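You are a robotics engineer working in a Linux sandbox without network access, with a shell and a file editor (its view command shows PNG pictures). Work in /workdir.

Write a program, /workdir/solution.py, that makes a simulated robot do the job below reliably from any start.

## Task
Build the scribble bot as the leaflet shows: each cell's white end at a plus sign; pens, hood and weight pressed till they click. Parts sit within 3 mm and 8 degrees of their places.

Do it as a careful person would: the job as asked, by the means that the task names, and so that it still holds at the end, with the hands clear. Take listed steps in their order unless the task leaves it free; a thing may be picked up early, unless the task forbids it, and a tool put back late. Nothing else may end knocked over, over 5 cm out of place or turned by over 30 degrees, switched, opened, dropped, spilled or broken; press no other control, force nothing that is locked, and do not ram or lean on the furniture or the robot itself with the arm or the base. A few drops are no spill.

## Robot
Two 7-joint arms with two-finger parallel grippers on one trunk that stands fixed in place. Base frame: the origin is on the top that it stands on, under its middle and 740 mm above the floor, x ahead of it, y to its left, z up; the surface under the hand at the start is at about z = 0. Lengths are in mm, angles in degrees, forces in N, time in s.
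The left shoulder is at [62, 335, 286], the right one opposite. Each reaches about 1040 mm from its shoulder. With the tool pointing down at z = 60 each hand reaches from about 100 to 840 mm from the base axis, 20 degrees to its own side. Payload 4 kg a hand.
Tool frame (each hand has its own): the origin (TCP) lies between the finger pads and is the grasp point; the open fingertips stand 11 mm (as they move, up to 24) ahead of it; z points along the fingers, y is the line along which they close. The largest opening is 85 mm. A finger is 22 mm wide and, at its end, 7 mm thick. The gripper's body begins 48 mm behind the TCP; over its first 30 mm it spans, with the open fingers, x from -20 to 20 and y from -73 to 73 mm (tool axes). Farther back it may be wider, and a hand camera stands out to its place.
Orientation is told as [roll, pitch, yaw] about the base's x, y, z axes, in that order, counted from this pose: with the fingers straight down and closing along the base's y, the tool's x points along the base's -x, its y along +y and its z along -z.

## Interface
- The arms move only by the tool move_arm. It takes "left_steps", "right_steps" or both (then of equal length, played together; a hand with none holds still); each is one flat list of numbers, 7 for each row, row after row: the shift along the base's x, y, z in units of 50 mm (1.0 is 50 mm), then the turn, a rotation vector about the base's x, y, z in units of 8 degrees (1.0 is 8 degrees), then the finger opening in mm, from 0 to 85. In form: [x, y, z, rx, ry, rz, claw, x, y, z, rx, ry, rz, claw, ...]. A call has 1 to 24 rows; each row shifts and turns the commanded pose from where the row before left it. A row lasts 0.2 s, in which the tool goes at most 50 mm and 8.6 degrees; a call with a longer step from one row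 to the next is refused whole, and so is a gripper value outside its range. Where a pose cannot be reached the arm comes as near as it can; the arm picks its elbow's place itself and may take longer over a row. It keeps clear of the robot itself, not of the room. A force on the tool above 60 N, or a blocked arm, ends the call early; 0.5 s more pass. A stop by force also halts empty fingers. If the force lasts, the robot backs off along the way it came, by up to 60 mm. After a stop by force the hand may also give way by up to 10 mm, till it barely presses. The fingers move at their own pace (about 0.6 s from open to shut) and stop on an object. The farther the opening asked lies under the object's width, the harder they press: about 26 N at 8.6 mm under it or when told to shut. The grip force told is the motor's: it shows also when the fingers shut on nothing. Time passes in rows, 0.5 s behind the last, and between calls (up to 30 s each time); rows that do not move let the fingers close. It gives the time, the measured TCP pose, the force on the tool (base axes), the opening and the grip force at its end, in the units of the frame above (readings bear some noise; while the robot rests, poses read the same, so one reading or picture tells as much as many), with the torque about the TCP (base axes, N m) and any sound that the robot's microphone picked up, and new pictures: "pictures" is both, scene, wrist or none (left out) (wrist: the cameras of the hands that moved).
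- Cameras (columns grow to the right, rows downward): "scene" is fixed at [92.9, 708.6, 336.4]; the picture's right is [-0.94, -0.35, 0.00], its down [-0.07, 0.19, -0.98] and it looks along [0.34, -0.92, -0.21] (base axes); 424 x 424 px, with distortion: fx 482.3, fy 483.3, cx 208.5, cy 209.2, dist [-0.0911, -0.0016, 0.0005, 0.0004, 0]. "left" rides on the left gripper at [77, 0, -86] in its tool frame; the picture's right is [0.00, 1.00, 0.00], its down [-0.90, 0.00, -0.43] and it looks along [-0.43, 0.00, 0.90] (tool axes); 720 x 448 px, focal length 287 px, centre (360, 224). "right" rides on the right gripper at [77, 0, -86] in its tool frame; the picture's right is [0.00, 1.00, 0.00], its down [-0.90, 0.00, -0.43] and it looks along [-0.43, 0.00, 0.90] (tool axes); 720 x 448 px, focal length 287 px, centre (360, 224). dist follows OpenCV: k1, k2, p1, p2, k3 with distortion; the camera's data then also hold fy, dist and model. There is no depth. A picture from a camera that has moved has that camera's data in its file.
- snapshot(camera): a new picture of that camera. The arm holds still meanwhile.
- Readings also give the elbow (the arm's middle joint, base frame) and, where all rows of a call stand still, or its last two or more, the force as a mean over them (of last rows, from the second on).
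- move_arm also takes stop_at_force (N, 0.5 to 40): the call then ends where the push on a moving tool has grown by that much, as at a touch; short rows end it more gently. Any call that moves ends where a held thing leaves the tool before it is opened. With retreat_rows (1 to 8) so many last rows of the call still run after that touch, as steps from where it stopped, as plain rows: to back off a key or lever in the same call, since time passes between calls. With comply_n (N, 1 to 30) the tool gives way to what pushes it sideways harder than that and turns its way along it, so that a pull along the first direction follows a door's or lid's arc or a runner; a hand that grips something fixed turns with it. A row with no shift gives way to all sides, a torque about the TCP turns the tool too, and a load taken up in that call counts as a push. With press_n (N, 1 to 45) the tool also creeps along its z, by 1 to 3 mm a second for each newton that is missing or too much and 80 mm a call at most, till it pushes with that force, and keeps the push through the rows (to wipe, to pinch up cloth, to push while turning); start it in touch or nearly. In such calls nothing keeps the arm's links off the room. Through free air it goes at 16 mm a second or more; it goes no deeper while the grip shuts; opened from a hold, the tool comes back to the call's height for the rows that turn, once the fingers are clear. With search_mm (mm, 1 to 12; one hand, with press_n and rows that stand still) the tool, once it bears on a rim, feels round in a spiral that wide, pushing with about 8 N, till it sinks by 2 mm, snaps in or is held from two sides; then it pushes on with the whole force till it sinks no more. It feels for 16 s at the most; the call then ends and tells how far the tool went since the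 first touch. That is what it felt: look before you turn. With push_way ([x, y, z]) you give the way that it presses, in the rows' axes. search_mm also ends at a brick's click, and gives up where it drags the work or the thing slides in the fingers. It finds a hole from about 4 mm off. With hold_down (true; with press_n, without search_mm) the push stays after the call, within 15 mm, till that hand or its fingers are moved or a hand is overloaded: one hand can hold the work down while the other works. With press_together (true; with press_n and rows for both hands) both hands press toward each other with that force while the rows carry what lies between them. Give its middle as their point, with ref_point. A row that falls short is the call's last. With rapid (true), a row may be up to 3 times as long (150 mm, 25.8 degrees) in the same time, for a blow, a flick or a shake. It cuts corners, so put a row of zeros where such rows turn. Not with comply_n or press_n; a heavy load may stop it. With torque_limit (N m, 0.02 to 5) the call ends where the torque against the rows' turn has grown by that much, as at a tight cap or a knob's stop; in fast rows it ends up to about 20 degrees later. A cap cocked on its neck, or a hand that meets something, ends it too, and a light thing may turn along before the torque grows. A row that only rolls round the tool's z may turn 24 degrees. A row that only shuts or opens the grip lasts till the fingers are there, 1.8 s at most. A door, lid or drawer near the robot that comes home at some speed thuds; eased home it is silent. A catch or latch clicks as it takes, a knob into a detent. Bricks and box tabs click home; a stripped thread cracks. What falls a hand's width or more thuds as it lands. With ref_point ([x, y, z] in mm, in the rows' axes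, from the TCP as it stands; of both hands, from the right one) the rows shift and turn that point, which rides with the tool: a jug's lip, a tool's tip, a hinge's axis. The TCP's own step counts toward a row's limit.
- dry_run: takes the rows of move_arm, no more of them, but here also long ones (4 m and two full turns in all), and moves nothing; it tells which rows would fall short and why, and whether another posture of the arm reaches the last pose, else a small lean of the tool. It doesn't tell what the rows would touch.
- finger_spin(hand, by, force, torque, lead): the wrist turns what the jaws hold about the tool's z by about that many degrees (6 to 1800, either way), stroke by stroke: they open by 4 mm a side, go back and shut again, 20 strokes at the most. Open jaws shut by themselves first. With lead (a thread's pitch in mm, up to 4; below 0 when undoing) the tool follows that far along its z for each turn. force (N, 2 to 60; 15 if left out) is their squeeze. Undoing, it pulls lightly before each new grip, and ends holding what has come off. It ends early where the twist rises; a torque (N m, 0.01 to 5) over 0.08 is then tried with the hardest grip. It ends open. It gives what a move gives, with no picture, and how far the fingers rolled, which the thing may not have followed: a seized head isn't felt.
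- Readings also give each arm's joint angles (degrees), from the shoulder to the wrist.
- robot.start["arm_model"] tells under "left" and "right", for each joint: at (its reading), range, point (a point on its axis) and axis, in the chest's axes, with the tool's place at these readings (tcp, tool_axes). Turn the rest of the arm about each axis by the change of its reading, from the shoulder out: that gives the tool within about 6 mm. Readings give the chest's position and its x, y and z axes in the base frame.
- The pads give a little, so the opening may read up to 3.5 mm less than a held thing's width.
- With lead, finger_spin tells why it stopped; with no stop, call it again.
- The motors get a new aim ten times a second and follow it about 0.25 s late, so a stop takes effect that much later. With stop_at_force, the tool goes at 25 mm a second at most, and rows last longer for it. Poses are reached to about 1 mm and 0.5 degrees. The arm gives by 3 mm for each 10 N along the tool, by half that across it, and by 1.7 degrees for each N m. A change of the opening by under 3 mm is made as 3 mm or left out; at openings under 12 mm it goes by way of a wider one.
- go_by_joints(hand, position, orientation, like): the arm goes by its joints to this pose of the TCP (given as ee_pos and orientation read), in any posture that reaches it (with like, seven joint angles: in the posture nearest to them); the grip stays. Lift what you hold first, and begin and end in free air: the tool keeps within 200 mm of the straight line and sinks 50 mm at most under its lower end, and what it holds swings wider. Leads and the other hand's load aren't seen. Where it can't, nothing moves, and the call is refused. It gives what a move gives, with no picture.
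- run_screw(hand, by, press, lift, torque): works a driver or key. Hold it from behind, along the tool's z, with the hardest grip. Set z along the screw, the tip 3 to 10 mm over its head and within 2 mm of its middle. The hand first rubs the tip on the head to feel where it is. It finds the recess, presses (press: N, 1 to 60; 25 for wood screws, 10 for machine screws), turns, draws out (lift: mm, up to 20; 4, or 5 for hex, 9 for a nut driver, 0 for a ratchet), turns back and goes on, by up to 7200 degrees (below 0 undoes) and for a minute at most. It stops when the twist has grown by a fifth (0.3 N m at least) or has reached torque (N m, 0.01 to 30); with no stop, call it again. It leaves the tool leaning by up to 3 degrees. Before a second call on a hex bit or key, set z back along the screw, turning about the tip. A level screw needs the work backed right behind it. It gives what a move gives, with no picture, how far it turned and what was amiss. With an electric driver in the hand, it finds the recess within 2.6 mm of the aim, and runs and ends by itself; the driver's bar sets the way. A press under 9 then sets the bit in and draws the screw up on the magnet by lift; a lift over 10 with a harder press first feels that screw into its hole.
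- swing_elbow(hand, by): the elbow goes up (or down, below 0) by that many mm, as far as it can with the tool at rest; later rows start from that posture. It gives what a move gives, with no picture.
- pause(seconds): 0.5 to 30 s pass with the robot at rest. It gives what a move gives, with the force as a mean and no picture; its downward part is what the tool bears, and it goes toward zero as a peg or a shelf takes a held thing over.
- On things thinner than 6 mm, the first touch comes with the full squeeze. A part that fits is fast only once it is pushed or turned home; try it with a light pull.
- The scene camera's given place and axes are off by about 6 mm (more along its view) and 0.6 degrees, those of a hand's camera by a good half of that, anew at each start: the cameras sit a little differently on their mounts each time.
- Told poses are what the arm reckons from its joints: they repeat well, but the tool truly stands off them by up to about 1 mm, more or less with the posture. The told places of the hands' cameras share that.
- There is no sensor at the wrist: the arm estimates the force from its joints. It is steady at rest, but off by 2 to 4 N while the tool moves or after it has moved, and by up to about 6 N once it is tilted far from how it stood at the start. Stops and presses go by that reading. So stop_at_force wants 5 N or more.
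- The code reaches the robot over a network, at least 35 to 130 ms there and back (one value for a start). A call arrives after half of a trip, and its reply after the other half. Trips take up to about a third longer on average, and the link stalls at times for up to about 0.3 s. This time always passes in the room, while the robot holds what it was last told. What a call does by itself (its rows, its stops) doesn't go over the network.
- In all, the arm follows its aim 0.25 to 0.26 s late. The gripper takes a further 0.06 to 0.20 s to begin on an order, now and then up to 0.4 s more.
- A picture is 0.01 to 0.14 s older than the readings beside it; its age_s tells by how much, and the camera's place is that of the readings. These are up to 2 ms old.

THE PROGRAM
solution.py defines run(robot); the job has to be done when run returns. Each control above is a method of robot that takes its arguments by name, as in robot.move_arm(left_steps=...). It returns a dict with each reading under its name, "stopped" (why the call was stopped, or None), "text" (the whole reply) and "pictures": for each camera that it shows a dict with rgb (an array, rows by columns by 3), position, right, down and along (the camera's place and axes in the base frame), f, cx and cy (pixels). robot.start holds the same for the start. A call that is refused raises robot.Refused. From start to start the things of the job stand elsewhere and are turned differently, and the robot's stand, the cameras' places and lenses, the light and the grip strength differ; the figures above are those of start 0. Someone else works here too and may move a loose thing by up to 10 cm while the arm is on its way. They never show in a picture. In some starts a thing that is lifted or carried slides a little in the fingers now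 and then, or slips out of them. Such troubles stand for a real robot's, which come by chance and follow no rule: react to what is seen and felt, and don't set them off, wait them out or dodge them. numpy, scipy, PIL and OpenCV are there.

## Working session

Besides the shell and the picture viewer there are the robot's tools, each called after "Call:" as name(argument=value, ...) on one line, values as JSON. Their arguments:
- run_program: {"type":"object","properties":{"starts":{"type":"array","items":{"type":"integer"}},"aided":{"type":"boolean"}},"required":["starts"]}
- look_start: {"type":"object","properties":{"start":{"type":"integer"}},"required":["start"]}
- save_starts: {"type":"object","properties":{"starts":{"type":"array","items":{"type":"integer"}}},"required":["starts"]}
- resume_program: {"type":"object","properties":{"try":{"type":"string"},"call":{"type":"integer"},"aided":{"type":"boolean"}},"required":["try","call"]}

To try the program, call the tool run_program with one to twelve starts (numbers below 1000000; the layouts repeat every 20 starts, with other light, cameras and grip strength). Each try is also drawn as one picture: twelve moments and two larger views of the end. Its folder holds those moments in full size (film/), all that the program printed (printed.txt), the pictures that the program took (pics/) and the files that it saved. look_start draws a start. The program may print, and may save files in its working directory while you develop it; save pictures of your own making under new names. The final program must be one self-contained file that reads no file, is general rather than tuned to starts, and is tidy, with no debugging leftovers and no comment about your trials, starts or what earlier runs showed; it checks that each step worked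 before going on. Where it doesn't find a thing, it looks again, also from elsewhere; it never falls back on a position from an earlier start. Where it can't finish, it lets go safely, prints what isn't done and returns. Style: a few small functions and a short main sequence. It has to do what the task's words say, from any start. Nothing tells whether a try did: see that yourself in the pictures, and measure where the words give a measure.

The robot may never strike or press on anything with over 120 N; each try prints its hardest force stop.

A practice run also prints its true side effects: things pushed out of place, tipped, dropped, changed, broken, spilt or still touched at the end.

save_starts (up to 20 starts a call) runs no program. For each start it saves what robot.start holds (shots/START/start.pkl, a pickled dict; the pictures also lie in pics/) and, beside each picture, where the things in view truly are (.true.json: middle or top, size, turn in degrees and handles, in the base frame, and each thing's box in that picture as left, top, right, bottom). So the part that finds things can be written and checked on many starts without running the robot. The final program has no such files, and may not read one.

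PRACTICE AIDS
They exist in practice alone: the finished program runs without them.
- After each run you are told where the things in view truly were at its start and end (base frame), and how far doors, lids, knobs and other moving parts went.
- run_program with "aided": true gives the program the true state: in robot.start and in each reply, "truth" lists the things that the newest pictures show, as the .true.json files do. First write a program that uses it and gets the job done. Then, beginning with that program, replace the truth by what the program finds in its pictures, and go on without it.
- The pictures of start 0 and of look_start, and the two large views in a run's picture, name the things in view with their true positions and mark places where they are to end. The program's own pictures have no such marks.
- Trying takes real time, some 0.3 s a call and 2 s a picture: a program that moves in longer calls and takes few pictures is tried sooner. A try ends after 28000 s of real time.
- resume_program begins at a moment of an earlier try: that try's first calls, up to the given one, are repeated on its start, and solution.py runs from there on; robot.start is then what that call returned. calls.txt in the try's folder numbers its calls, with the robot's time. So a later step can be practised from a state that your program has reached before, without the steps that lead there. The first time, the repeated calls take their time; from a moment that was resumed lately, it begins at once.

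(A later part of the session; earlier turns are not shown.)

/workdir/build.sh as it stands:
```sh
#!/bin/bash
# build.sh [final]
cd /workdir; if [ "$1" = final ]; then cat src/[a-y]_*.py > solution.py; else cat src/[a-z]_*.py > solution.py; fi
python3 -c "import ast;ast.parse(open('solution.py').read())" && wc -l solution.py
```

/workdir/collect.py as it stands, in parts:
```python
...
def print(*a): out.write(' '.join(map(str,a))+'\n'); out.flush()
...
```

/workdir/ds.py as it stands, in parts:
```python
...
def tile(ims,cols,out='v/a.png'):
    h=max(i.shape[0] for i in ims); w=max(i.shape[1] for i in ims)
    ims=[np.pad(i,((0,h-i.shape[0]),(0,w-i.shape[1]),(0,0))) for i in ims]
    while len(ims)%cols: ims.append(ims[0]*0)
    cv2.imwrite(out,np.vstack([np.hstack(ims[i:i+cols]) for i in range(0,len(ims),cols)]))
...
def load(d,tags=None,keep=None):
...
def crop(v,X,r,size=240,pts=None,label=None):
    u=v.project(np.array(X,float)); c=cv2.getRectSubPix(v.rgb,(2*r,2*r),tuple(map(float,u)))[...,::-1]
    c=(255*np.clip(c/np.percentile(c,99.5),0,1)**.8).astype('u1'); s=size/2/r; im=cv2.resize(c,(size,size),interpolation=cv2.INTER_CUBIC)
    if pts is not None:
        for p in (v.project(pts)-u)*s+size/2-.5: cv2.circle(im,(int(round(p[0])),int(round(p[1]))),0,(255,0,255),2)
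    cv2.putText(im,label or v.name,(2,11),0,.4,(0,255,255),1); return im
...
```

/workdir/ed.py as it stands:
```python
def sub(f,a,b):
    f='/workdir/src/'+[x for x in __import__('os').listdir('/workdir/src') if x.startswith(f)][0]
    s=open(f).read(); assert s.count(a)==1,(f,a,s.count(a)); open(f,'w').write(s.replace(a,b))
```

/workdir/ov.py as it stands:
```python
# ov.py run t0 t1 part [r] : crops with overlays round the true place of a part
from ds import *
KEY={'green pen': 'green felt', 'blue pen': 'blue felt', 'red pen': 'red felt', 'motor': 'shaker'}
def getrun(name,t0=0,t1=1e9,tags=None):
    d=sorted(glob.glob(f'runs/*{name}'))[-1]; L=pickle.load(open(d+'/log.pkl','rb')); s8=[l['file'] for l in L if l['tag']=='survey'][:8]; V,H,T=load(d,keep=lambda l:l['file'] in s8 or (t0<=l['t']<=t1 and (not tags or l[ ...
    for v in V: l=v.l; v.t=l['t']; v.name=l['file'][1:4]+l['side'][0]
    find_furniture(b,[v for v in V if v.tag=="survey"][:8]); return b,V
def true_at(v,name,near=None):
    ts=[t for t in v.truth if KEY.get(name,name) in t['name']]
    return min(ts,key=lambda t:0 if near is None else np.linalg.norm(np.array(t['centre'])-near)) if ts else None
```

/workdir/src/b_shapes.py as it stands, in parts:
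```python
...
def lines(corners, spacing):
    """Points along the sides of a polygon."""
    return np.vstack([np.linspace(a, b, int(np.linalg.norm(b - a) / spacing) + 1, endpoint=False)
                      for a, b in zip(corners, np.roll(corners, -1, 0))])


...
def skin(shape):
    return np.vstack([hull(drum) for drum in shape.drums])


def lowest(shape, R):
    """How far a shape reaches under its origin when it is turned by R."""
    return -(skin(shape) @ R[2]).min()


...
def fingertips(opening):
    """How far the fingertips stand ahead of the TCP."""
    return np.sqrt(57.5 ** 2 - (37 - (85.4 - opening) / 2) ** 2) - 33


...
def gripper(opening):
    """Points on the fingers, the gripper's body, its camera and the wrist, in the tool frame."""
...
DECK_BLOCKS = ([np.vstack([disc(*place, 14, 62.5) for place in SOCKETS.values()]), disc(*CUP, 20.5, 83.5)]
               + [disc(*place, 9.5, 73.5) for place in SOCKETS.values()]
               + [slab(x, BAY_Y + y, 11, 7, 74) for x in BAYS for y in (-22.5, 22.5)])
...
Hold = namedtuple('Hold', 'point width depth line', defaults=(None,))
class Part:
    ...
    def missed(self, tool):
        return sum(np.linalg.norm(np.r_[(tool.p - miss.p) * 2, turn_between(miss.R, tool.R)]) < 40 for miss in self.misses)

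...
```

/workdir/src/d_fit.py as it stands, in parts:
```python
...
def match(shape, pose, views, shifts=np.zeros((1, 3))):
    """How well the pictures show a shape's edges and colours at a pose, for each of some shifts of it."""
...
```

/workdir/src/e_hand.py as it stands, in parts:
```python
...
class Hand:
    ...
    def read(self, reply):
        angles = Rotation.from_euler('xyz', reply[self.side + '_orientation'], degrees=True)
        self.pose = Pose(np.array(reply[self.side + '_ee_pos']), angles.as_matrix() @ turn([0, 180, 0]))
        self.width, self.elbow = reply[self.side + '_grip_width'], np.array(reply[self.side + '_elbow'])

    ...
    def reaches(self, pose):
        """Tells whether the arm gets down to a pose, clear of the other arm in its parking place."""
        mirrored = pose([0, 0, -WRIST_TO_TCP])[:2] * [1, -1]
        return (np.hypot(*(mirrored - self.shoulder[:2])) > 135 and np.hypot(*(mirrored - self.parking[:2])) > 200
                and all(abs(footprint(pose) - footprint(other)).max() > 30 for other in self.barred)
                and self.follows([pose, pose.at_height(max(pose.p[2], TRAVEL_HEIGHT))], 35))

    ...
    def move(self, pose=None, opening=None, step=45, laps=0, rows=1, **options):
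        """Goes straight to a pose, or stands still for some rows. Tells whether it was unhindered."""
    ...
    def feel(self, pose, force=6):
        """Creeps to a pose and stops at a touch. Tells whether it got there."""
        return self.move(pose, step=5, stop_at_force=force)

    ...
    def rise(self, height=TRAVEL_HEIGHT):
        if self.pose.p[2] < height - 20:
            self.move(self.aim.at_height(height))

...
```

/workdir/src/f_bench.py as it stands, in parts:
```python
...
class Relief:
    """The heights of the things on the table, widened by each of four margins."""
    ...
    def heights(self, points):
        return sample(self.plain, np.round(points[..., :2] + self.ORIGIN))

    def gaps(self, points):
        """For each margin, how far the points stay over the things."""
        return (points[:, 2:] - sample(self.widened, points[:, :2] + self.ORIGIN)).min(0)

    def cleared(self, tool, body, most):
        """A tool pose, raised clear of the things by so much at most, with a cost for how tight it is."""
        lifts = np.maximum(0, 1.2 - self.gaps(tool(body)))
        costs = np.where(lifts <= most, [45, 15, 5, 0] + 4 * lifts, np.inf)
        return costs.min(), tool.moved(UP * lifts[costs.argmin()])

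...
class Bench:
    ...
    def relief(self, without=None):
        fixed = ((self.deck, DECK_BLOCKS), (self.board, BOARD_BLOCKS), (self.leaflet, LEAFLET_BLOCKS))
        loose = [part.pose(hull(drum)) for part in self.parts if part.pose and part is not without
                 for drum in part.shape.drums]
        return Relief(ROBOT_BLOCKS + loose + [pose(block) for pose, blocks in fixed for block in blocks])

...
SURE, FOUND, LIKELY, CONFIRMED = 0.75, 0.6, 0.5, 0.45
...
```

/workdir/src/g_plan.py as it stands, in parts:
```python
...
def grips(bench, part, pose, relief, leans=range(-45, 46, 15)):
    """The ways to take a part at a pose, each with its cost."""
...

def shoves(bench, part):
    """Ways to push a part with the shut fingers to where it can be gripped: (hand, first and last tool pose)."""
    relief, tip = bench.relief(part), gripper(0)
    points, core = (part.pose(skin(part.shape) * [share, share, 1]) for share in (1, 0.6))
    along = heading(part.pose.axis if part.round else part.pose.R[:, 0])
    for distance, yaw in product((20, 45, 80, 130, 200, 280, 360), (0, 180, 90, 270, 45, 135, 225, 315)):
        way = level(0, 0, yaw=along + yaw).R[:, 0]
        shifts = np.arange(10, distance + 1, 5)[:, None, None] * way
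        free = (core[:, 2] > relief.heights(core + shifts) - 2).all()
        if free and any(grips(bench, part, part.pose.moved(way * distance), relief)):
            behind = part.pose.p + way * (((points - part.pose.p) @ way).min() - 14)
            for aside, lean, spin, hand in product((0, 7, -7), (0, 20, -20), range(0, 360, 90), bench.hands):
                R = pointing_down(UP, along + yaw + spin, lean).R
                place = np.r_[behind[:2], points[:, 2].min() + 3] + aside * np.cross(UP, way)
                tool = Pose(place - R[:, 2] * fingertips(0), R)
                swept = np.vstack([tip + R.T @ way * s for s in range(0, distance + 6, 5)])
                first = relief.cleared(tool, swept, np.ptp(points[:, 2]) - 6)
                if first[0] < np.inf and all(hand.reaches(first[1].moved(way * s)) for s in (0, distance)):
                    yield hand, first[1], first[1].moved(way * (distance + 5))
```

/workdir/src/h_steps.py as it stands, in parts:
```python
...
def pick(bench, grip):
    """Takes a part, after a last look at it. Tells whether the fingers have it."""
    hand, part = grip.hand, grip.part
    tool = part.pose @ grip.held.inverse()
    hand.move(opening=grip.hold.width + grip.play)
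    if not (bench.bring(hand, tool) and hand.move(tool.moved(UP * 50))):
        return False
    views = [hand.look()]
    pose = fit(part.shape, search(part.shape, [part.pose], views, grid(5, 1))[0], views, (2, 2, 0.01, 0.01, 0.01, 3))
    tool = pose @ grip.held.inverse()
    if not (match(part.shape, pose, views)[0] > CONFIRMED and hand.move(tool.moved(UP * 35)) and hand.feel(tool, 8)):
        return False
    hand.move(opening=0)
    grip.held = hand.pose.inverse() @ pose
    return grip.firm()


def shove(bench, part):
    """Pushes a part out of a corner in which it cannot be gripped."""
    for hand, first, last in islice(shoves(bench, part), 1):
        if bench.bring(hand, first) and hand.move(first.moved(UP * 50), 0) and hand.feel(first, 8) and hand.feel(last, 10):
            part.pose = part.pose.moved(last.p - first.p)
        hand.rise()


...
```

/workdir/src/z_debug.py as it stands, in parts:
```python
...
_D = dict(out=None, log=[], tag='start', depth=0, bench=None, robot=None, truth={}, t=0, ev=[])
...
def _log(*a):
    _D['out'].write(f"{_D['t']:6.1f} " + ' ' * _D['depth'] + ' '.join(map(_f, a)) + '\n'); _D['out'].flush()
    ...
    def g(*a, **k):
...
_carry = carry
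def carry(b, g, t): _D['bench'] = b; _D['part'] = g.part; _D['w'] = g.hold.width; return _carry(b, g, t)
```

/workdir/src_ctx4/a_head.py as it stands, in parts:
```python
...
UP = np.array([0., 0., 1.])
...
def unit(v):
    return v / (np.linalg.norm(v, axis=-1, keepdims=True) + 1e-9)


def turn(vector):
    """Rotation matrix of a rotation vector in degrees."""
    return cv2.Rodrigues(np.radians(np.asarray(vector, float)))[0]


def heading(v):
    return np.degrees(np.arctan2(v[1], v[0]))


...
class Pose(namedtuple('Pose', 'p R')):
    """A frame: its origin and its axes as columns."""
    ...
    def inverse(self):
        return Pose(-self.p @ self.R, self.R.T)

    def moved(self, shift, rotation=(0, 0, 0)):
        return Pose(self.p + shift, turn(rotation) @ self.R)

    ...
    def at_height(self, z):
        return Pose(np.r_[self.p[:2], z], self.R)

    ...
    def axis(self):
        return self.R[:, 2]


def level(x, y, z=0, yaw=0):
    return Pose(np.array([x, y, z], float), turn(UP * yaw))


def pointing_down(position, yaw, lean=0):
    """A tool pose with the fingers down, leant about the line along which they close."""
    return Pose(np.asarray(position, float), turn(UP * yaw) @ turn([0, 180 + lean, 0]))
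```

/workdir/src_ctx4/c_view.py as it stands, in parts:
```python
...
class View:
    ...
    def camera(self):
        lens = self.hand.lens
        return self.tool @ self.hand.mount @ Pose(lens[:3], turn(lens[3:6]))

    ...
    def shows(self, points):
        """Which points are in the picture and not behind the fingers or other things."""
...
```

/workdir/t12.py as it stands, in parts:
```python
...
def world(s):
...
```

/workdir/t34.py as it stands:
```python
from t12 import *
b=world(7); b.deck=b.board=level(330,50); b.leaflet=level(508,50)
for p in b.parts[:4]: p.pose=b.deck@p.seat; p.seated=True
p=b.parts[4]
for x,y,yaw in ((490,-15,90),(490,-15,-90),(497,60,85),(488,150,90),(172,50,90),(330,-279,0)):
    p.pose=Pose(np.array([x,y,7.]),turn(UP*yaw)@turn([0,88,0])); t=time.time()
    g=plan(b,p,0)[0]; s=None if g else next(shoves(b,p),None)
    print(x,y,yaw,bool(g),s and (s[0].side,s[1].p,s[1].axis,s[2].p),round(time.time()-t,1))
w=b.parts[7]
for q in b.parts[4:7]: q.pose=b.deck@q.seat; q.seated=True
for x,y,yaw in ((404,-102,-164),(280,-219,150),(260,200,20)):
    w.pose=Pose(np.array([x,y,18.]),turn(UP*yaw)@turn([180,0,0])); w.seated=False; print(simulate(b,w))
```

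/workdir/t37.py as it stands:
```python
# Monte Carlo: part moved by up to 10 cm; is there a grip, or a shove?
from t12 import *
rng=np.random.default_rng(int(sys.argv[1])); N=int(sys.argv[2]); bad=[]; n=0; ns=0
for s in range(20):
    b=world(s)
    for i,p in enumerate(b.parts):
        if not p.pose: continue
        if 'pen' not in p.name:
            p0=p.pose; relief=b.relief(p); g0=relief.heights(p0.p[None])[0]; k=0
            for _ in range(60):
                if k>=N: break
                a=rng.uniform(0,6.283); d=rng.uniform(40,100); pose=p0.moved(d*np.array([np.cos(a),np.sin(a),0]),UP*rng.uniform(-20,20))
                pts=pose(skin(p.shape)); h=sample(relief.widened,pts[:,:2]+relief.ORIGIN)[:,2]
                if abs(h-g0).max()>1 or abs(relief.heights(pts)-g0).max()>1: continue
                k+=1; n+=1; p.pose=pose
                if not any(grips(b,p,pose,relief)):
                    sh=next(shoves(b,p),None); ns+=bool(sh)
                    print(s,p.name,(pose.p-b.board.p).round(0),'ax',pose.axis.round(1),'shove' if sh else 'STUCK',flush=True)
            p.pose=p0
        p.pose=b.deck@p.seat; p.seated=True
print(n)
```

```bash
cd /workdir; python3 - <<'E'
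from ed import sub
sub('b',"""    weight_holds = [Hold((-9, 0, 0), 13.5, 4.5, (0, 1, 0)), *(Hold((0.3, 0, 0), 31.5, 4.5, (1, y, 0)) for y in (0, 0.35, -0.35))]
""","""    weight_holds = [Hold((-9, 0, 0), 13.5, 4.5, (0, 1, 0)),
                    *(Hold((0.3, 0, 0), 31.5, 4.5, (1, y, 0)) for y in (0, 0.35, -0.35)), Hold((0, 0, 0), 12, 4.5, UP)]
""")
E
python3 t37.py 1 8
cat > t38.py <<'E'
# Monte Carlo: dropped part rolls till it meets something
from t12 import *
rng=np.random.default_rng(int(sys.argv[1])); N=int(sys.argv[2]); res={}; pic=[]
for s in range(20):
    b=world(s)
    for i,p in enumerate(b.parts):
        if not p.pose: continue
        p0=p.pose; relief=b.relief(p); k=0
        for _ in range(200):
            if k>=N: break
            tilt=rng.choice([0,90,180,270]) if p.name=='weight' else 90
            R=turn(UP*rng.uniform(0,360))@turn([tilt,0,0]); low=lowest(p.shape,R)
            pose=Pose(b.board([rng.uniform(-130,130),rng.uniform(-280,280),12+low]),R)
            def free(q,g):
                pts=q(skin(p.shape)); return (relief.heights(pts)<g+1).all() and (relief.heights(q(np.c_[np.zeros((9,2)),np.linspace(-1,1,9)*p.shape.drums[0].high]))<g+1).all()
            if not free(pose,12): continue
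            way=unit(np.cross(UP,R[:,2])+[1e-3,0,0])*rng.choice([-1,1]); g=12; hit=False
            for _ in range(int(rng.exponential(25 if p.name=='weight' else 120))):
                q=pose.moved(way)
                if g==12 and relief.heights(q(skin(p.shape))).max()<1: g=0; q=q.at_height(low)
                if not free(q,g): hit=True; break
                pose=q
            if g==12 and relief.heights(pose.p[None])[0]<1: continue
            k+=1; p.pose=pose
            r='grip' if any(grips(b,p,pose,relief)) else 'shove' if next(shoves(b,p),None) else 'STUCK'
            res.setdefault(p.name.split()[-1],[]).append(r)
            if r!='grip': pic.append((r,p.name,b.board.inverse()@pose,p.shape,b.board.p))
        p.pose=b.deck@p.seat; p.seated=True
for k,v in res.items(): print(k,len(v),v.count('shove'),v.count('STUCK'))
b=world(8); im=cv2.cvtColor(np.clip(b.relief().plain*3+60,0,255).astype('u1'),8); o=Relief.ORIGIN
for r,n,q,sh,bp in pic:
    cv2.polylines(im,[cv2.convexHull(((b.board@q)(skin(sh))[:,:2]+o).astype(np.int32))],True,(0,0,255) if r=='STUCK' else (0,200,0),2)
cv2.imwrite('v/a.png',np.rot90(im[270:1230,150:750]).copy())
E
time python3 t38.py 1 5
```

```text
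16 cell [-77. 282.  19.] ax [-0.3 -1.   0. ] shoveTraceback (most recent call last):
  File "/workdir/t37.py", line 16, in <module>
    if not any(grips(b,p,pose,relief)):
           ~~~^^^^^^^^^^^^^^^^^^^^^^^^
  File "/workdir/src/g_plan.py", line 42, in grips
    along = pose.R @ unit(np.array(hold.line or UP))
                                   ^^^^^^^^^^^^^^^
ValueError: The truth value of an array with more than one element is ambiguous. Use a.any() or a.all()
Traceback (most recent call last):
  File "/workdir/t38.py", line 25, in <module>
    r='grip' if any(grips(b,p,pose,relief)) else 'shove' if next(shoves(b,p),None) else 'STUCK'
                ~~~^^^^^^^^^^^^^^^^^^^^^^^^
  File "/workdir/src/g_plan.py", line 42, in grips
    along = pose.R @ unit(np.array(hold.line or UP))
                                   ^^^^^^^^^^^^^^^
ValueError: The truth value of an array with more than one element is ambiguous. Use a.any() or a.all()

real	0m8.389s
user	0m11.841s
sys	0m0.040s
```

View /workdir/v/a.png

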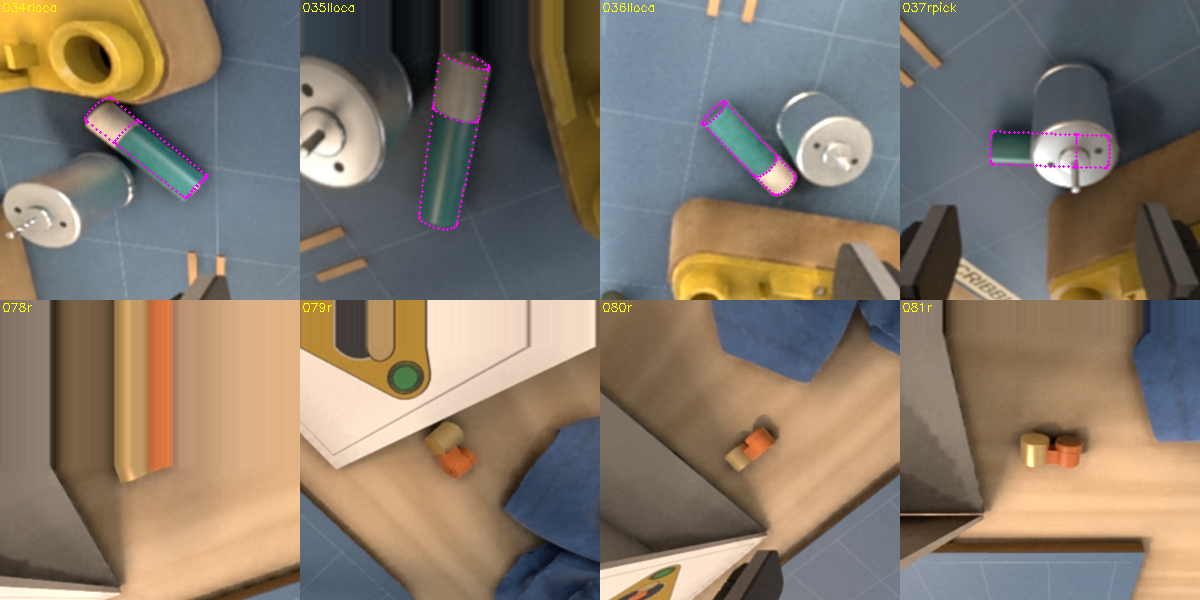

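```bash
cd /workdir; sed -i 's/Hold((0, 0, 0), 12, 4.5, UP)/Hold((0, 0, 0), 12, 4.5, (0, 0, 1))/' src/b_shapes.py; python3 t37.py 1 8; time python3 t38.py 1 5
```

```text
16 cell [-77. 282.  19.] ax [-0.3 -1.   0. ] shove
17 weight [ 245. -253.    7.] ax [ 1. -0. -0.] STUCK
799
cell 200 14 16
motor 100 0 1
hood 100 0 2
pen 300 10 19
weight 100 2 1
real	2m50.355s
user	3m20.046s
sys	0m0.149s
```

View /workdir/v/a.png

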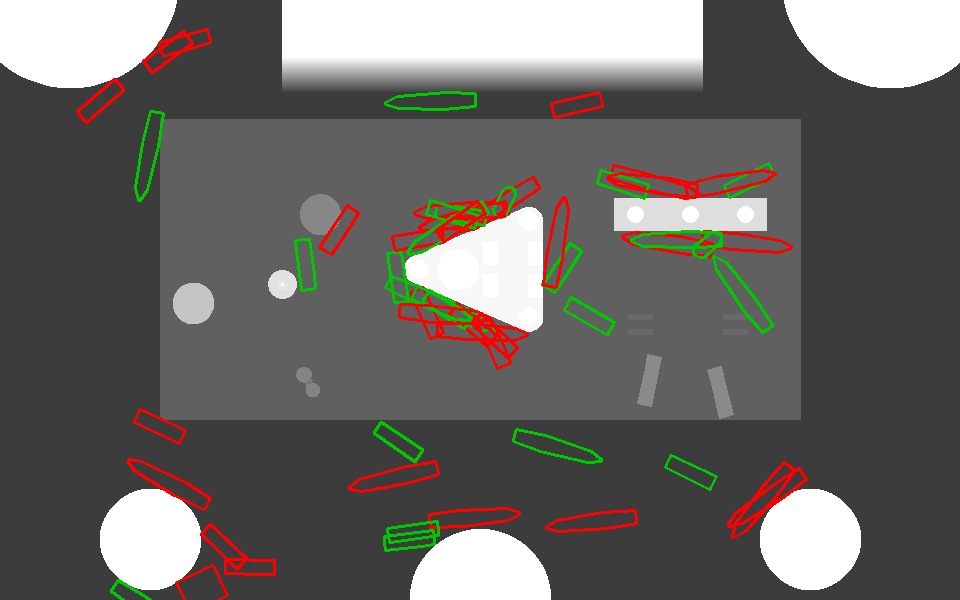

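```bash
cd /workdir; cat > t39.py <<'E'
from ov import *
b,V=getrun('023_start76',440,1100,('locate',)); W=[v for v in V if v.t>440]
b2,V2=getrun('023_start68',380,1100,('locate',))
ims=[]
for bb,WW in ((b,W),(b2,V2)):
    c=bb.deck([0,0,30]); WW=[v for v in WW if v.tag=='locate' and v.shows(bb.deck([[0,0,30],[48,48,30],[-48,48,30],[0,-62,30]])).sum()>=3]
    WW=sorted(WW,key=lambda v:heading(c-v.camera().p)); WW=WW[::max(1,len(WW)//3)][:3]
    h=cv2.convexHull(DECK_BLOCKS[0][:,:2].astype('f4'))[:,0]; o=lines(np.c_[h,np.full(len(h),12)],4)
    ims+=[crop(v,c,150,400,bb.deck(o)) for v in WW]
tile(ims,3)
E
python3 t39.py
```

```text
(no output)
```

View /workdir/v/a.png

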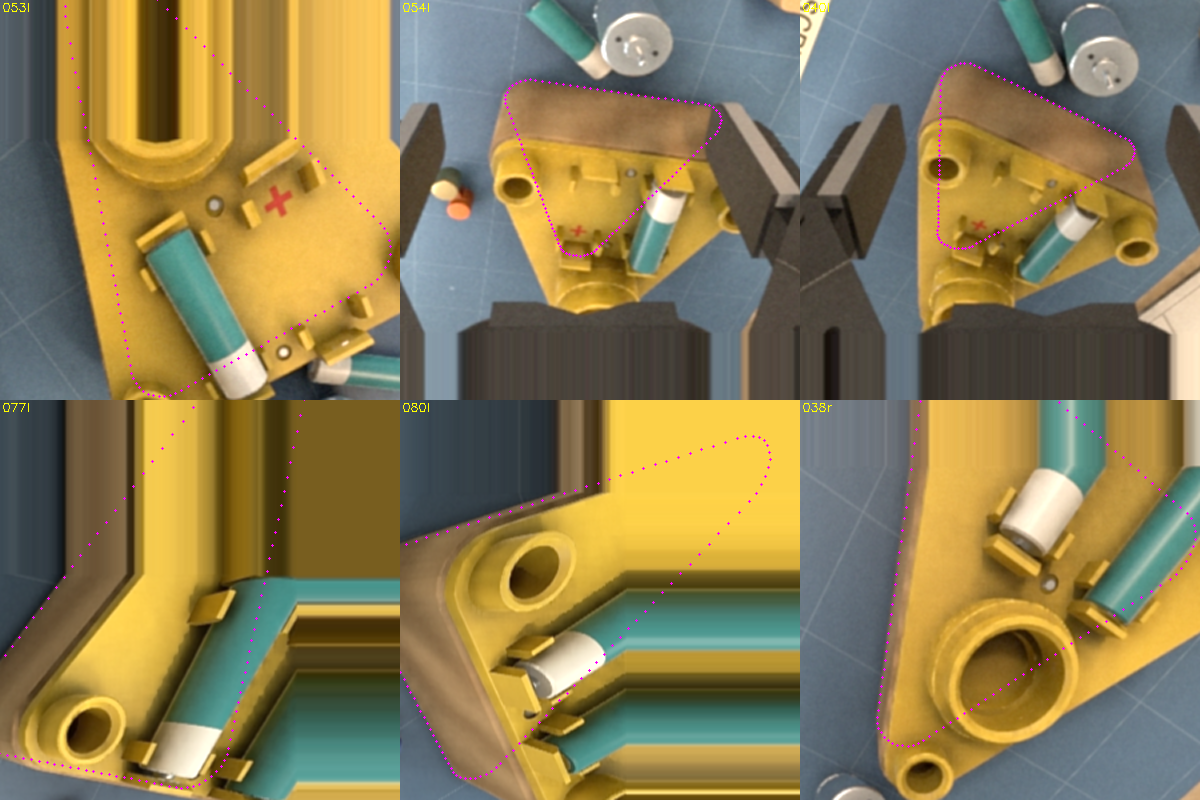

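```bash
cd /workdir; python3 - <<'E'
s=open('t38.py').read()
s=s.replace("r='grip' if any(grips(b,p,pose,relief)) else 'shove' if next(shoves(b,p),None) else 'STUCK'","r='grip' if any(grips(b,p,pose,relief)) else 'STUCK'\n            if r!='grip': cases.append((s,i,tuple(pose)))")
s=s.replace("res={};","res={}; cases=[];")
s=s[:s.index("b=world(8)")]+"pickle.dump(cases,open('cases.pkl','wb'))\n"
open('t38b.py','w').write(s)
E
python3 t38b.py 2 12
cat > t40.py <<'E'
from t12 import *
import ds,collections
cases=pickle.load(open('cases.pkl','rb'))
def setup(s,i,pose):
    b=world(s)
    for q in b.parts[:i]: q.pose=b.deck@q.seat; q.seated=True
    p=b.parts[i]; p.pose=Pose(*pose); return b,p
def region(b,p):
    x,y,_=b.board.inverse()(p.pose.p)
    return 'near' if x<-150 else 'far' if x>150 else 'stand' if abs(y)<115 and abs(x)<100 else 'rack' if y>110 and 10<x<110 else 'other'
def draw(L):
    b=world(8); im=cv2.cvtColor(np.clip(b.relief().plain*3+60,0,255).astype('u1'),8); o=Relief.ORIGIN
    for q,sh,col in L: cv2.polylines(im,[cv2.convexHull(((b.board@q)(skin(sh))[:,:2]+o).astype(np.int32))],True,col,1)
    cv2.imwrite('v/a.png',np.rot90(im[270:1230,150:750]).copy())
if __name__=='__main__':
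    C=collections.Counter(); L=[]; t=time.time()
    for c in cases:
        b,p=setup(*c); r='grip' if any(grips(b,p,p.pose,b.relief(p))) else 'shove' if len(sys.argv)>1 and next(shoves(b,p),None) else 'STUCK'
        C[p.name.split()[-1],region(b,p),r]+=1
        if r=='STUCK': L.append((b.board.inverse()@p.pose,p.shape,(0,0,255)))
    print(len(cases),'stuck',len(L),time.time()-t); print(sorted(C.items())); draw(L)
E
python3 t40.py
```

```text
cell 480 0 45
motor 240 0 1
hood 240 0 5
pen 720 0 51
weight 240 0 8
110 stuck 110 15.362334251403809
[(('cell', 'far', 'STUCK'), 9), (('cell', 'near', 'STUCK'), 11), (('cell', 'other', 'STUCK'), 3), (('cell', 'rack', 'STUCK'), 9), (('cell', 'stand', 'STUCK'), 13), (('hood', 'far', 'STUCK'), 3), (('hood', 'rack', 'STUCK'), 1), (('hood', 'stand', 'STUCK'), 1), (('motor', 'other', 'STUCK'), 1), (('pen', 'far', 'STUCK'), 12), (('pen', 'near', 'STUCK'), 14), (('pen', 'other', 'STUCK'), 4), (('pen', 'rack', 'STUCK'), 7), (('pen', 'stand', 'STUCK'), 14), (('weight', 'far', 'STUCK'), 1), (('weight', 'rack', 'STUCK'), 3), (('weight', 'stand', 'STUCK'), 4)]
```

```bash
cd /workdir; cp -r src src_ctx6a; python3 - <<'E'
from ed import sub
sub('b',"cell_holds = [Hold((0, 0, 0), 14, 4.5), Hold((0, 0, 0), 49.5, 4.5, (0, 0, 1))]","cell_holds = [Hold((0, 0, 0), 14, 4.5), Hold((0, 0, 0), 49.5, 4.5, (0, 0, 1)), *(Hold((0, 0, z), 14, 4.5) for z in (-18, 18))]")
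E
python3 t40.py
python3 - <<'E'
from ed import sub
s=open('/workdir/src/g_plan.py').read()
s=s[:s.index('def shoves')]+'''def shoves(bench, part):
    """Ways to push a part with the shut fingers to where it can be gripped: (hand, first and last tool pose)."""
    relief, points, tip = bench.relief(part), part.pose(skin(part.shape)), gripper(0)
    along = heading(part.pose.axis if part.round else part.pose.R[:, 0])
    for distance, yaw in product((40, 80, 130, 200, 280, 360), along + np.arange(0, 360, 15)):
        course = level(*part.pose.p[:2], points[:, 2].min() + 3, yaw)
        way, seen = course.R[:, 0], course.inverse()(points)
        if relief.gaps(np.linspace(course.p, course([distance, 0, 0])))[0] < 0:
            continue
        if not any(grips(bench, part, part.pose.moved(way * distance), relief, (0,))):
            continue
        for aside, spin, (lean, roll) in product((0, 7, -7), range(0, 360, 90), ((0, 0), (20, 0), (-20, 0), (0, 15), (0, -15))):
            R = pointing_down(UP, yaw + spin, lean).R @ turn([roll, 0, 0])
            behind = seen[abs(seen[:, 1] - aside) < 13, 0].min() - 14
            tool = Pose(course([behind, aside, 0]) - R[:, 2] * fingertips(0), R)
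            swept = np.vstack([tip + R.T @ way * s for s in range(0, distance + 6, 5)])
            cost, first = relief.cleared(tool, swept, np.ptp(points[:, 2]) / 2)
            for hand in bench.hands:
                if cost < np.inf and all(hand.reaches(first.moved(way * s)) for s in (0, distance)):
                    yield hand, first, first.moved(way * (distance + 5))


'''
open('/workdir/src/g_plan.py','w').write(s)
E
timeout 550 python3 t40.py s
```

```text
110 stuck 96 18.03739833831787
[(('cell', 'far', 'STUCK'), 9), (('cell', 'near', 'STUCK'), 8), (('cell', 'near', 'grip'), 3), (('cell', 'other', 'STUCK'), 2), (('cell', 'other', 'grip'), 1), (('cell', 'rack', 'STUCK'), 7), (('cell', 'rack', 'grip'), 2), (('cell', 'stand', 'STUCK'), 5), (('cell', 'stand', 'grip'), 8), (('hood', 'far', 'STUCK'), 3), (('hood', 'rack', 'STUCK'), 1), (('hood', 'stand', 'STUCK'), 1), (('motor', 'other', 'STUCK'), 1), (('pen', 'far', 'STUCK'), 12), (('pen', 'near', 'STUCK'), 14), (('pen', 'other', 'STUCK'), 4), (('pen', 'rack', 'STUCK'), 7), (('pen', 'stand', 'STUCK'), 14), (('weight', 'far', 'STUCK'), 1), (('weight', 'rack', 'STUCK'), 3), (('weight', 'stand', 'STUCK'), 4)]Traceback (most recent call last):
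  File "/workdir/t40.py", line 18, in <module>
    b,p=setup(*c); r='grip' if any(grips(b,p,p.pose,b.relief(p))) else 'shove' if len(sys.argv)>1 and next(shoves(b,p),None) else 'STUCK'
                                                                                                      ~~~~^^^^^^^^^^^^^^^^^^
  File "/workdir/src/g_plan.py", line 114, in shoves
    behind = seen[abs(seen[:, 1] - aside) < 13, 0].min() - 14
             ~~~~~~~~~~~~~~~~~~~~~~~~~~~~~~~~~~~~~~~~~^^
    return umr_minimum(a, axis, None, out, keepdims, initial, where)
ValueError: zero-size array to reduction operation minimum which has no identity
```

```bash
cd /workdir; python3 - <<'E'
from ed import sub
sub('b',"for z in (drum.low, drum.high)])\n\n\ndef skin","for z in np.linspace(drum.low, drum.high, 4)])\n\n\ndef skin")
E
timeout 570 python3 t40.py s
```

```text
110 stuck 37 180.58081603050232
[(('cell', 'far', 'STUCK'), 5), (('cell', 'far', 'shove'), 4), (('cell', 'near', 'STUCK'), 5), (('cell', 'near', 'grip'), 3), (('cell', 'near', 'shove'), 3), (('cell', 'other', 'STUCK'), 2), (('cell', 'other', 'grip'), 1), (('cell', 'rack', 'grip'), 2), (('cell', 'rack', 'shove'), 7), (('cell', 'stand', 'grip'), 8), (('cell', 'stand', 'shove'), 5), (('hood', 'far', 'STUCK'), 2), (('hood', 'far', 'shove'), 1), (('hood', 'rack', 'shove'), 1), (('hood', 'stand', 'shove'), 1), (('motor', 'other', 'STUCK'), 1), (('pen', 'far', 'STUCK'), 7), (('pen', 'far', 'shove'), 5), (('pen', 'near', 'STUCK'), 9), (('pen', 'near', 'shove'), 5), (('pen', 'other', 'STUCK'), 3), (('pen', 'other', 'shove'), 1), (('pen', 'rack', 'shove'), 7), (('pen', 'stand', 'STUCK'), 3), (('pen', 'stand', 'shove'), 11), (('weight', 'far', 'shove'), 1), (('weight', 'rack', 'shove'), 3), (('weight', 'stand', 'shove'), 4)]
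```

View /workdir/v/a.png

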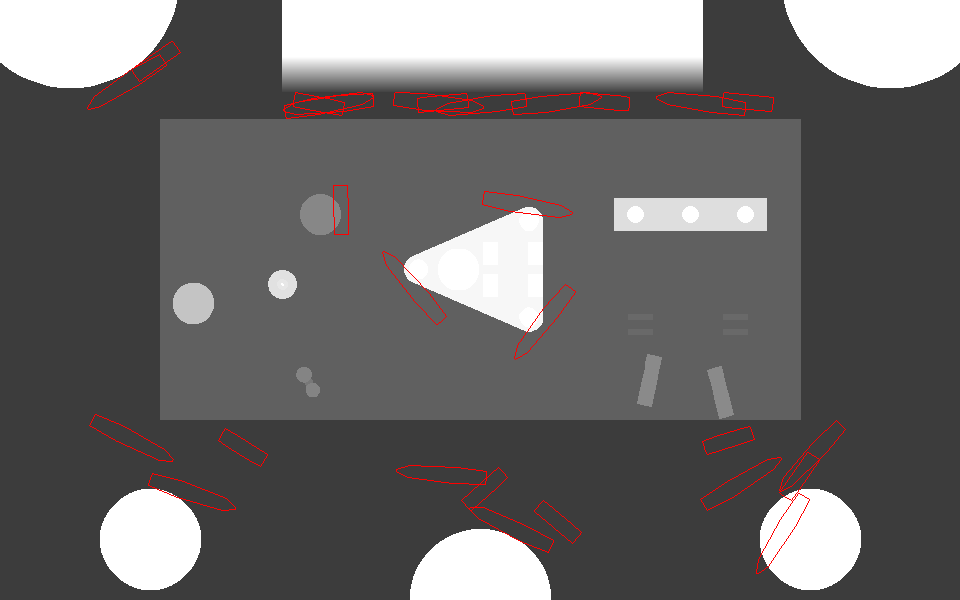

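```bash
cd /workdir; python3 - <<'E'
from ed import sub
s=open('/workdir/src/g_plan.py').read()
s=s[:s.index('def shoves')]+'''def courses(bench, part, relief, attempt):
    """Free straight ways from a part to where it could be gripped: (frame at its foot with x ahead, length)."""
    along = heading(part.pose.axis if part.round else part.pose.R[:, 0])
    yaws = np.r_[along, along + 180, heading(bench.board.R[:, 0]) + np.arange(0, 360, 15)]
    foot = part.pose.p[2] - lowest(part.shape, part.pose.R)
    for length, yaw in product((40, 80, 130, 200, 280, 360), np.random.default_rng(attempt).permutation(yaws)):
        course = level(*part.pose.p[:2], foot + 3, yaw)
        if (relief.gaps(np.linspace(course.p, course([length, 0, 0])))[0] > 0
                and any(grips(bench, part, part.pose.moved(course.R[:, 0] * length), relief, [0]))):
            yield course, length


def shoves(bench, part, attempt):
    """Ways to push a part out of a corner with the shut fingers: (hand, first and last tool pose)."""
    relief, slants = bench.relief(part), ((0, 0, 0), (0, 20, 0), (0, -20, 0), (15, 0, 0), (-15, 0, 0))
    for course, length in courses(bench, part, relief, attempt):
        way, points = course.R[:, 0], course.inverse()(part.pose(skin(part.shape)))
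        for aside, slant, yaw in product((0, 7, -7), slants, range(0, 360, 90)):
            behind = points[abs(points[:, 1] - aside) < 13, 0].min() - 14
            tip = course @ pointing_down([behind, aside, 0], yaw) @ Pose(0 * UP, turn(slant))
            swept = np.vstack([gripper(0) + tip.R.T @ way * s for s in range(0, length + 6, 5)])
            cost, first = relief.cleared(tip.moved(-tip.axis * fingertips(0)), swept, np.ptp(points[:, 2]) / 2)
            for hand in bench.hands:
                if cost < np.inf and hand.reaches(first) and hand.reaches(first.moved(way * length)):
                    yield hand, first, first.moved(way * (length + 5))


'''
open('/workdir/src/g_plan.py','w').write(s)
sub('h','''def shove(bench, part):
    """Pushes a part out of a corner in which it cannot be gripped."""
    for hand, first, last in islice(shoves(bench, part), 1):
''','''def shove(bench, part, attempt):
    """Pushes a part out of a corner in which it cannot be gripped, unless it is caught in its seat."""
    part.misses.clear()
    caught = np.linalg.norm((part.pose.p - bench.deck(part.seat.p))[:2]) < 12
    for hand, first, last in islice(shoves(bench, part, attempt), 0 if caught else 1):
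''')
sub('h',"            shove(bench, part)\n","            shove(bench, part, attempt)\n")
sub('h','''    tool = pose @ grip.held.inverse()
    if not (match(part.shape, pose, views)[0] > CONFIRMED and hand.move(tool.moved(UP * 35)) and hand.feel(tool, 8)):
        return False
    hand.move(opening=0)
    grip.held = hand.pose.inverse() @ pose
''','''    if match(part.shape, pose, views)[0] > CONFIRMED:
        part.pose, tool = pose, pose @ grip.held.inverse()
    elif not part.missed(tool):  # at first it may have been moved; if it is found there again, it is only hidden
        return False
    if not (hand.move(tool.moved(UP * 35)) and hand.feel(tool, 8)):
        return False
    hand.move(opening=0)
    grip.held = hand.pose.inverse() @ part.pose
''')
E
sed -i 's/next(shoves(b,p),None)/next(shoves(b,p,0),None)/' t40.py t37.py t38.py t34.py; timeout 570 python3 t40.py s
```

```text
110 stuck 33 200.58537316322327
[(('cell', 'far', 'STUCK'), 1), (('cell', 'far', 'shove'), 8), (('cell', 'near', 'STUCK'), 5), (('cell', 'near', 'grip'), 3), (('cell', 'near', 'shove'), 3), (('cell', 'other', 'STUCK'), 2), (('cell', 'other', 'grip'), 1), (('cell', 'rack', 'grip'), 2), (('cell', 'rack', 'shove'), 7), (('cell', 'stand', 'grip'), 8), (('cell', 'stand', 'shove'), 5), (('hood', 'far', 'STUCK'), 2), (('hood', 'far', 'shove'), 1), (('hood', 'rack', 'shove'), 1), (('hood', 'stand', 'shove'), 1), (('motor', 'other', 'STUCK'), 1), (('pen', 'far', 'STUCK'), 8), (('pen', 'far', 'shove'), 4), (('pen', 'near', 'STUCK'), 8), (('pen', 'near', 'shove'), 6), (('pen', 'other', 'STUCK'), 3), (('pen', 'other', 'shove'), 1), (('pen', 'rack', 'shove'), 7), (('pen', 'stand', 'STUCK'), 3), (('pen', 'stand', 'shove'), 11), (('weight', 'far', 'shove'), 1), (('weight', 'rack', 'shove'), 3), (('weight',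 'stand', 'shove'), 4)]
```

```bash
cd /workdir; python3 - <<'E'
from ed import sub
sub('z',"def carry(b, g, t): _D['bench'] = b; _D['part'] = g.part; _D['w'] = g.hold.width; return _carry(b, g, t)",
'''def carry(b, g, t):
    _D['bench'] = b; _D['part'] = g.part; _D['w'] = g.hold.width; n = _D.setdefault('drops', {})
    if TIGHT and g.part.name in TIGHT and not n.get(id(g.part)):
        n[id(g.part)] = 1; rng = np.random.default_rng(int(b.deck.p[0] * 1000) + len(n)); rel = b.relief(g.part); best = None
        body = np.vstack([gripper(g.hold.width + 6), g.held(skin(g.part.shape))]); cand = []
        for k in range(1500):
            q = pointing_down(b.board([rng.uniform(-100, 100), rng.uniform(-100, 290), 0]), rng.uniform(0, 360), rng.choice([0, 40, -40]) if 'pen' in g.part.name else 0)
            q = q.at_height(3 - rel.gaps(q(body))[1]); P = q @ g.held
            if q.p[2] < 170 and g.hand.reaches(q):
                lie = P.at_height(12 + lowest(g.part.shape, P.R))
                if 'pen' in g.part.name: lie = Pose(P.p * [1, 1, 0] + UP * 20, turn(UP * heading(P.axis)) @ turn([0, 90, 0]))
                if abs(rel.heights(lie(skin(g.part.shape))) - 12).max() < 1 and ('pen' not in g.part.name or P.axis[2] < .9) and not any(grips(b, g.part, lie, rel)): cand.append((q.p[2], k, q))
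            if len(cand) > 5: break
        if cand and _carry(b, g, (q := min(cand)[2])) and g.hand.move(q, step=20):
            g.hand.move(opening=g.hold.width + 6); _log('DROP', g.part, g.hand.pose); _D['ev'].append('D' + g.part.name[0]); g.hand.rise(); g.hand.move(opening=0); return False
    return _carry(b, g, t)
TIGHT = ('cell', 'green pen', 'blue pen', 'red pen', 'weight')
''')
E
./build.sh
```

```text
1351 solution.py
```

Call:
run_program(starts=[1,3,8,12], aided=true)

```text
start 1: the program ran to its end; ended at 3000 s after 1556 calls; force stops 0; side effects: none; picture: runs/024_start1/film.png
truly, at the start (base frame, mm): round cell middle [304.0, 255.0, 20.0], turned 168.0 degrees; round cell middle [263.0, 121.0, 19.0], turned 175.0 degrees; shaker motor middle [320.0, 151.0, 41.0], turned -25.0 degrees; red felt pen middle [385.0, 265.0, 57.0], turned -90.0 degrees; blue felt pen middle [385.0, 210.0, 57.0], turned -90.0 degrees; green felt pen middle [385.0, 155.0, 57.0], turned -90.0 degrees; motor hood middle [415.0, -298.0, 29.0], turned -144.0 degrees; wobble weight middle [216.0, -24.0, 18.0], turned -2.0 degrees; bot deck middle [330.0, -7.0, 71.0], turned -90.0 degrees; blue project board middle [330.0, 0.0, 31.0], turned -90.0 degrees; bot leaflet middle [595.0, -7.0, 133.0], turned -89.0 degrees; green club t-shirt middle [619.0, 410.0, 35.0], its own corners (two of the hem, then the upper outer ends) [[538.0, 415.0, 2.0], [614.0, 433.0, 1.0], [635.0, 312.0, 1.0], [558.0, 483.0, 3.0]], the middle of its top edge [711.0, 358.0, 2.0], 17% lying open
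truly, at the end (base frame, mm): round cell middle [315.0, 32.0, 69.0], turned -90.0 degrees; round cell middle [346.0, 32.0, 69.0], turned 90.0 degrees; red felt pen middle [282.0, 48.0, 59.0], turned -49.0 degrees; blue felt pen middle [378.0, 49.0, 59.0], turned 123.0 degrees; green felt pen middle [330.0, -62.0, 59.0], turned -121.0 degrees; motor hood middle [330.0, -22.0, 93.0], turned -91.0 degrees; wobble weight middle [330.0, -31.0, 118.0], turned -90.0 degrees; bot deck middle [330.0, -7.0, 71.0], turned -90.0 degrees; blue project board middle [330.0, 0.0, 31.0], turned -90.0 degrees; green club t-shirt middle [619.0, 410.0, 35.0], its own corners (two of the hem, then the upper outer ends) [[538.0, 415.0, 2.0], [614.0, 433.0, 1.0], [635.0, 312.0, 1.0], [558.0, 483.0, 3.0]], the middle of its top edge [711.0, 358.0, 2.0], 17% lying open; bot leaflet middle [595.0, -7.0, 133.0], turned -89.0 degrees
The scribble bot is built.
t=3000 cpu=408 views=208 wall=108 Dc 314:reach swl swl swl Dc swl swl swl 771:heard: thud 772:left the pick:cell@828 1358:heard: thud Dg Db swl swl swl swl 2246:reach Dr Dw

start 3: the program ran to its end; ended at 2215 s after 1124 calls; force stops 0; side effects: none; picture: runs/024_start3/film.png
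truly, at the start (base frame, mm): round cell middle [319.0, 324.0, 19.0], turned -116.0 degrees; round cell middle [257.0, 178.0, 19.0], turned -148.0 degrees; shaker motor middle [437.0, 59.0, 41.0], turned 121.0 degrees; red felt pen middle [385.0, 365.0, 57.0], turned -90.0 degrees; blue felt pen middle [385.0, 310.0, 57.0], turned -90.0 degrees; green felt pen middle [385.0, 255.0, 57.0], turned -90.0 degrees; motor hood middle [264.0, -4.0, 29.0], turned -169.0 degrees; wobble weight middle [292.0, -144.0, 18.0], turned 173.0 degrees; green club t-shirt middle [619.0, 510.0, 35.0], its own corners (two of the hem, then the upper outer ends) [[538.0, 515.0, 2.0], [614.0, 533.0, 1.0], [635.0, 412.0, 1.0], [558.0, 583.0, 3.0]], the middle of its top edge [711.0, 458.0, 2.0], 17% lying open; bot deck middle [330.0, 93.0, 71.0], turned -90.0 degrees; blue project board middle [330.0, 100.0, 31.0], turned -90.0 degrees; bot leaflet middle [602.0, 134.0, 133.0], turned -91.0 degrees
truly, at the end (base frame, mm): round cell middle [346.0, 132.0, 69.0], turned 89.0 degrees; round cell middle [314.0, 132.0, 69.0], turned -91.0 degrees; shaker motor middle [330.0, 78.0, 91.0], turned 3.0 degrees; red felt pen middle [282.0, 149.0, 59.0], turned 78.0 degrees; blue felt pen middle [378.0, 148.0, 59.0], turned -46.0 degrees; green felt pen middle [329.0, 38.0, 59.0], turned 98.0 degrees; motor hood middle [330.0, 78.0, 93.0], turned 110.0 degrees; wobble weight middle [330.0, 68.0, 118.0], turned -90.0 degrees; bot deck middle [330.0, 93.0, 71.0], turned -91.0 degrees; blue project board middle [330.0, 100.0, 31.0], turned -90.0 degrees; blue club t-shirt middle [620.0, -312.0, 37.0], its own corners (two of the hem, then the upper outer ends) [[632.0, -380.0, 2.0], [602.0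, -335.0, 2.0], [610.0, -202.0, 1.0], [683.0, -326.0, 5.0]], the middle of its top edge [627.0, -275.0, 56.0], 17% lying open; bot leaflet middle [602.0, 134.0, 133.0], turned -91.0 degrees
The scribble bot is built.
t=2215 cpu=248 views=148 wall=189 Dc 435:left the Dc pick:cell@779 swl Dg Db Dr swl swl swl swl Dw

start 8: the program ran to its end; ended at 2262 s after 1228 calls; force stops 0; side effects: none; picture: runs/024_start8/film.png
truly, at the start (base frame, mm): round cell middle [207.0, 240.0, 19.0], turned -14.0 degrees; round cell middle [219.0, 169.0, 19.0], turned 12.0 degrees; shaker motor middle [315.0, -198.0, 41.0], turned -46.0 degrees; red felt pen middle [385.0, 265.0, 57.0], turned -90.0 degrees; blue felt pen middle [385.0, 210.0, 57.0], turned -90.0 degrees; green felt pen middle [385.0, 155.0, 57.0], turned -90.0 degrees; motor hood middle [296.0, -287.0, 29.0], turned -79.0 degrees; wobble weight middle [217.0, -172.0, 18.0], turned -29.0 degrees; bot deck middle [330.0, -7.0, 71.0], turned -90.0 degrees; bot leaflet middle [608.0, 12.0, 133.0], turned -91.0 degrees; blue project board middle [330.0, 0.0, 31.0], turned -90.0 degrees; green club t-shirt middle [619.0, 410.0, 35.0], its own corners (two of the hem, then the upper outer ends) [[538.0, 415.0, 2.0], [614.0, 433.0, 1.0], [635.0, 312.0, 1.0], [558.0, 483.0, 3.0]], the middle of its top edge [710.0, 358.0, 2.0], 17% lying open
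truly, at the end (base frame, mm): round cell middle [346.0, 32.0, 69.0], turned 89.0 degrees; round cell middle [314.0, 33.0, 69.0], turned -91.0 degrees; red felt pen middle [282.0, 49.0, 59.0], turned -107.0 degrees; blue felt pen middle [378.0, 48.0, 59.0], turned -128.0 degrees; green felt pen middle [329.0, -61.0, 59.0], turned 7.0 degrees; motor hood middle [330.0, -21.0, 93.0], turned 56.0 degrees; wobble weight middle [330.0, -30.0, 118.0], turned -91.0 degrees; bot deck middle [330.0, -6.0, 71.0], turned -91.0 degrees; blue project board middle [330.0, 0.0, 31.0], turned -90.0 degrees; green club t-shirt middle [619.0, 410.0, 35.0], its own corners (two of the hem, then the upper outer ends) [[538.0, 415.0, 2.0], [614.0, 433.0, 1.0], [635.0, 312.0, 1.0], [558.0, 483.0, 3.0]], the middle of its top edge [710.0, 358.0, 2.0], 17% lying open; bot leaflet middle [608.0, 12.0, 133.0], turned -91.0 degrees
The scribble bot is built.
t=2262 cpu=293 views=156 wall=205 Dc Dc swr swr swr Dg swr swr Db swr swr Dr 1692:reach Dw pick:weight@2030 swl swl

start 12: the program ran to its end; ended at 3430 s after 1842 calls; force stops 0; side effects: none; picture: runs/024_start12/film.png
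truly, at the start (base frame, mm): round cell middle [212.0, 196.0, 19.0], turned -85.0 degrees; round cell middle [225.0, 60.0, 19.0], turned 115.0 degrees; shaker motor middle [409.0, -130.0, 41.0], turned 78.0 degrees; red felt pen middle [385.0, 265.0, 57.0], turned -90.0 degrees; blue felt pen middle [385.0, 210.0, 57.0], turned -90.0 degrees; green felt pen middle [385.0, 155.0, 57.0], turned -90.0 degrees; motor hood middle [257.0, -73.0, 29.0], turned 42.0 degrees; wobble weight middle [233.0, -281.0, 18.0], turned 3.0 degrees; bot leaflet middle [608.0, -13.0, 133.0], turned -92.0 degrees; bot deck middle [330.0, -7.0, 71.0], turned -90.0 degrees; blue project board middle [330.0, 0.0, 31.0], turned -90.0 degrees; green club t-shirt middle [619.0, 410.0, 35.0], its own corners (two of the hem, then the upper outer ends) [[538.0, 415.0, 2.0], [614.0, 433.0, 1.0], [635.0, 312.0, 1.0], [558.0, 483.0, 3.0]], the middle of its top edge [710.0, 358.0, 2.0], 17% lying open
truly, at the end (base frame, mm): round cell middle [247.0, 55.0, 68.0], turned 106.0 degrees; round cell middle [217.0, 46.0, 68.0], turned -74.0 degrees; shaker motor middle [216.0, 102.0, 90.0], turned -20.0 degrees; red felt pen middle [283.0, 48.0, 60.0], turned 84.0 degrees; blue felt pen middle [191.0, 21.0, 57.0], turned -78.0 degrees; green felt pen middle [207.0, 140.0, 57.0], turned -104.0 degrees; motor hood middle [217.0, 102.0, 91.0], turned 105.0 degrees; wobble weight middle [330.0, -24.0, 63.0], turned -85.0 degrees; blue club t-shirt middle [620.0, -412.0, 37.0], its own corners (two of the hem, then the upper outer ends) [[632.0, -479.0, 2.0], [602.0, -435.0, 2.0], [611.0, -302.0, 1.0], [684.0, -426.0, 5.0]], the middle of its top edge [627.0, -375.0, 56.0], 17% lying open; green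 club t-shirt middle [619.0, 410.0, 35.0], its own corners (two of the hem, then the upper outer ends) [[538.0, 415.0, 2.0], [614.0, 433.0, 1.0], [635.0, 312.0, 1.0], [558.0, 483.0, 3.0]], the middle of its top edge [710.0, 358.0, 2.0], 17% lying open
Stopped: the weight is not to be found.
Not done: red pen, weight
t=3430 cpu=495 views=261 wall=226 pick:cell@230 Dc swr swr swr swr Dc swl swr Dg Db Dr swr swr in_seat:red pen@2439 click_home:red pen@2568 2653:left the insert:weight@2660 in_seat:weight@2907
```

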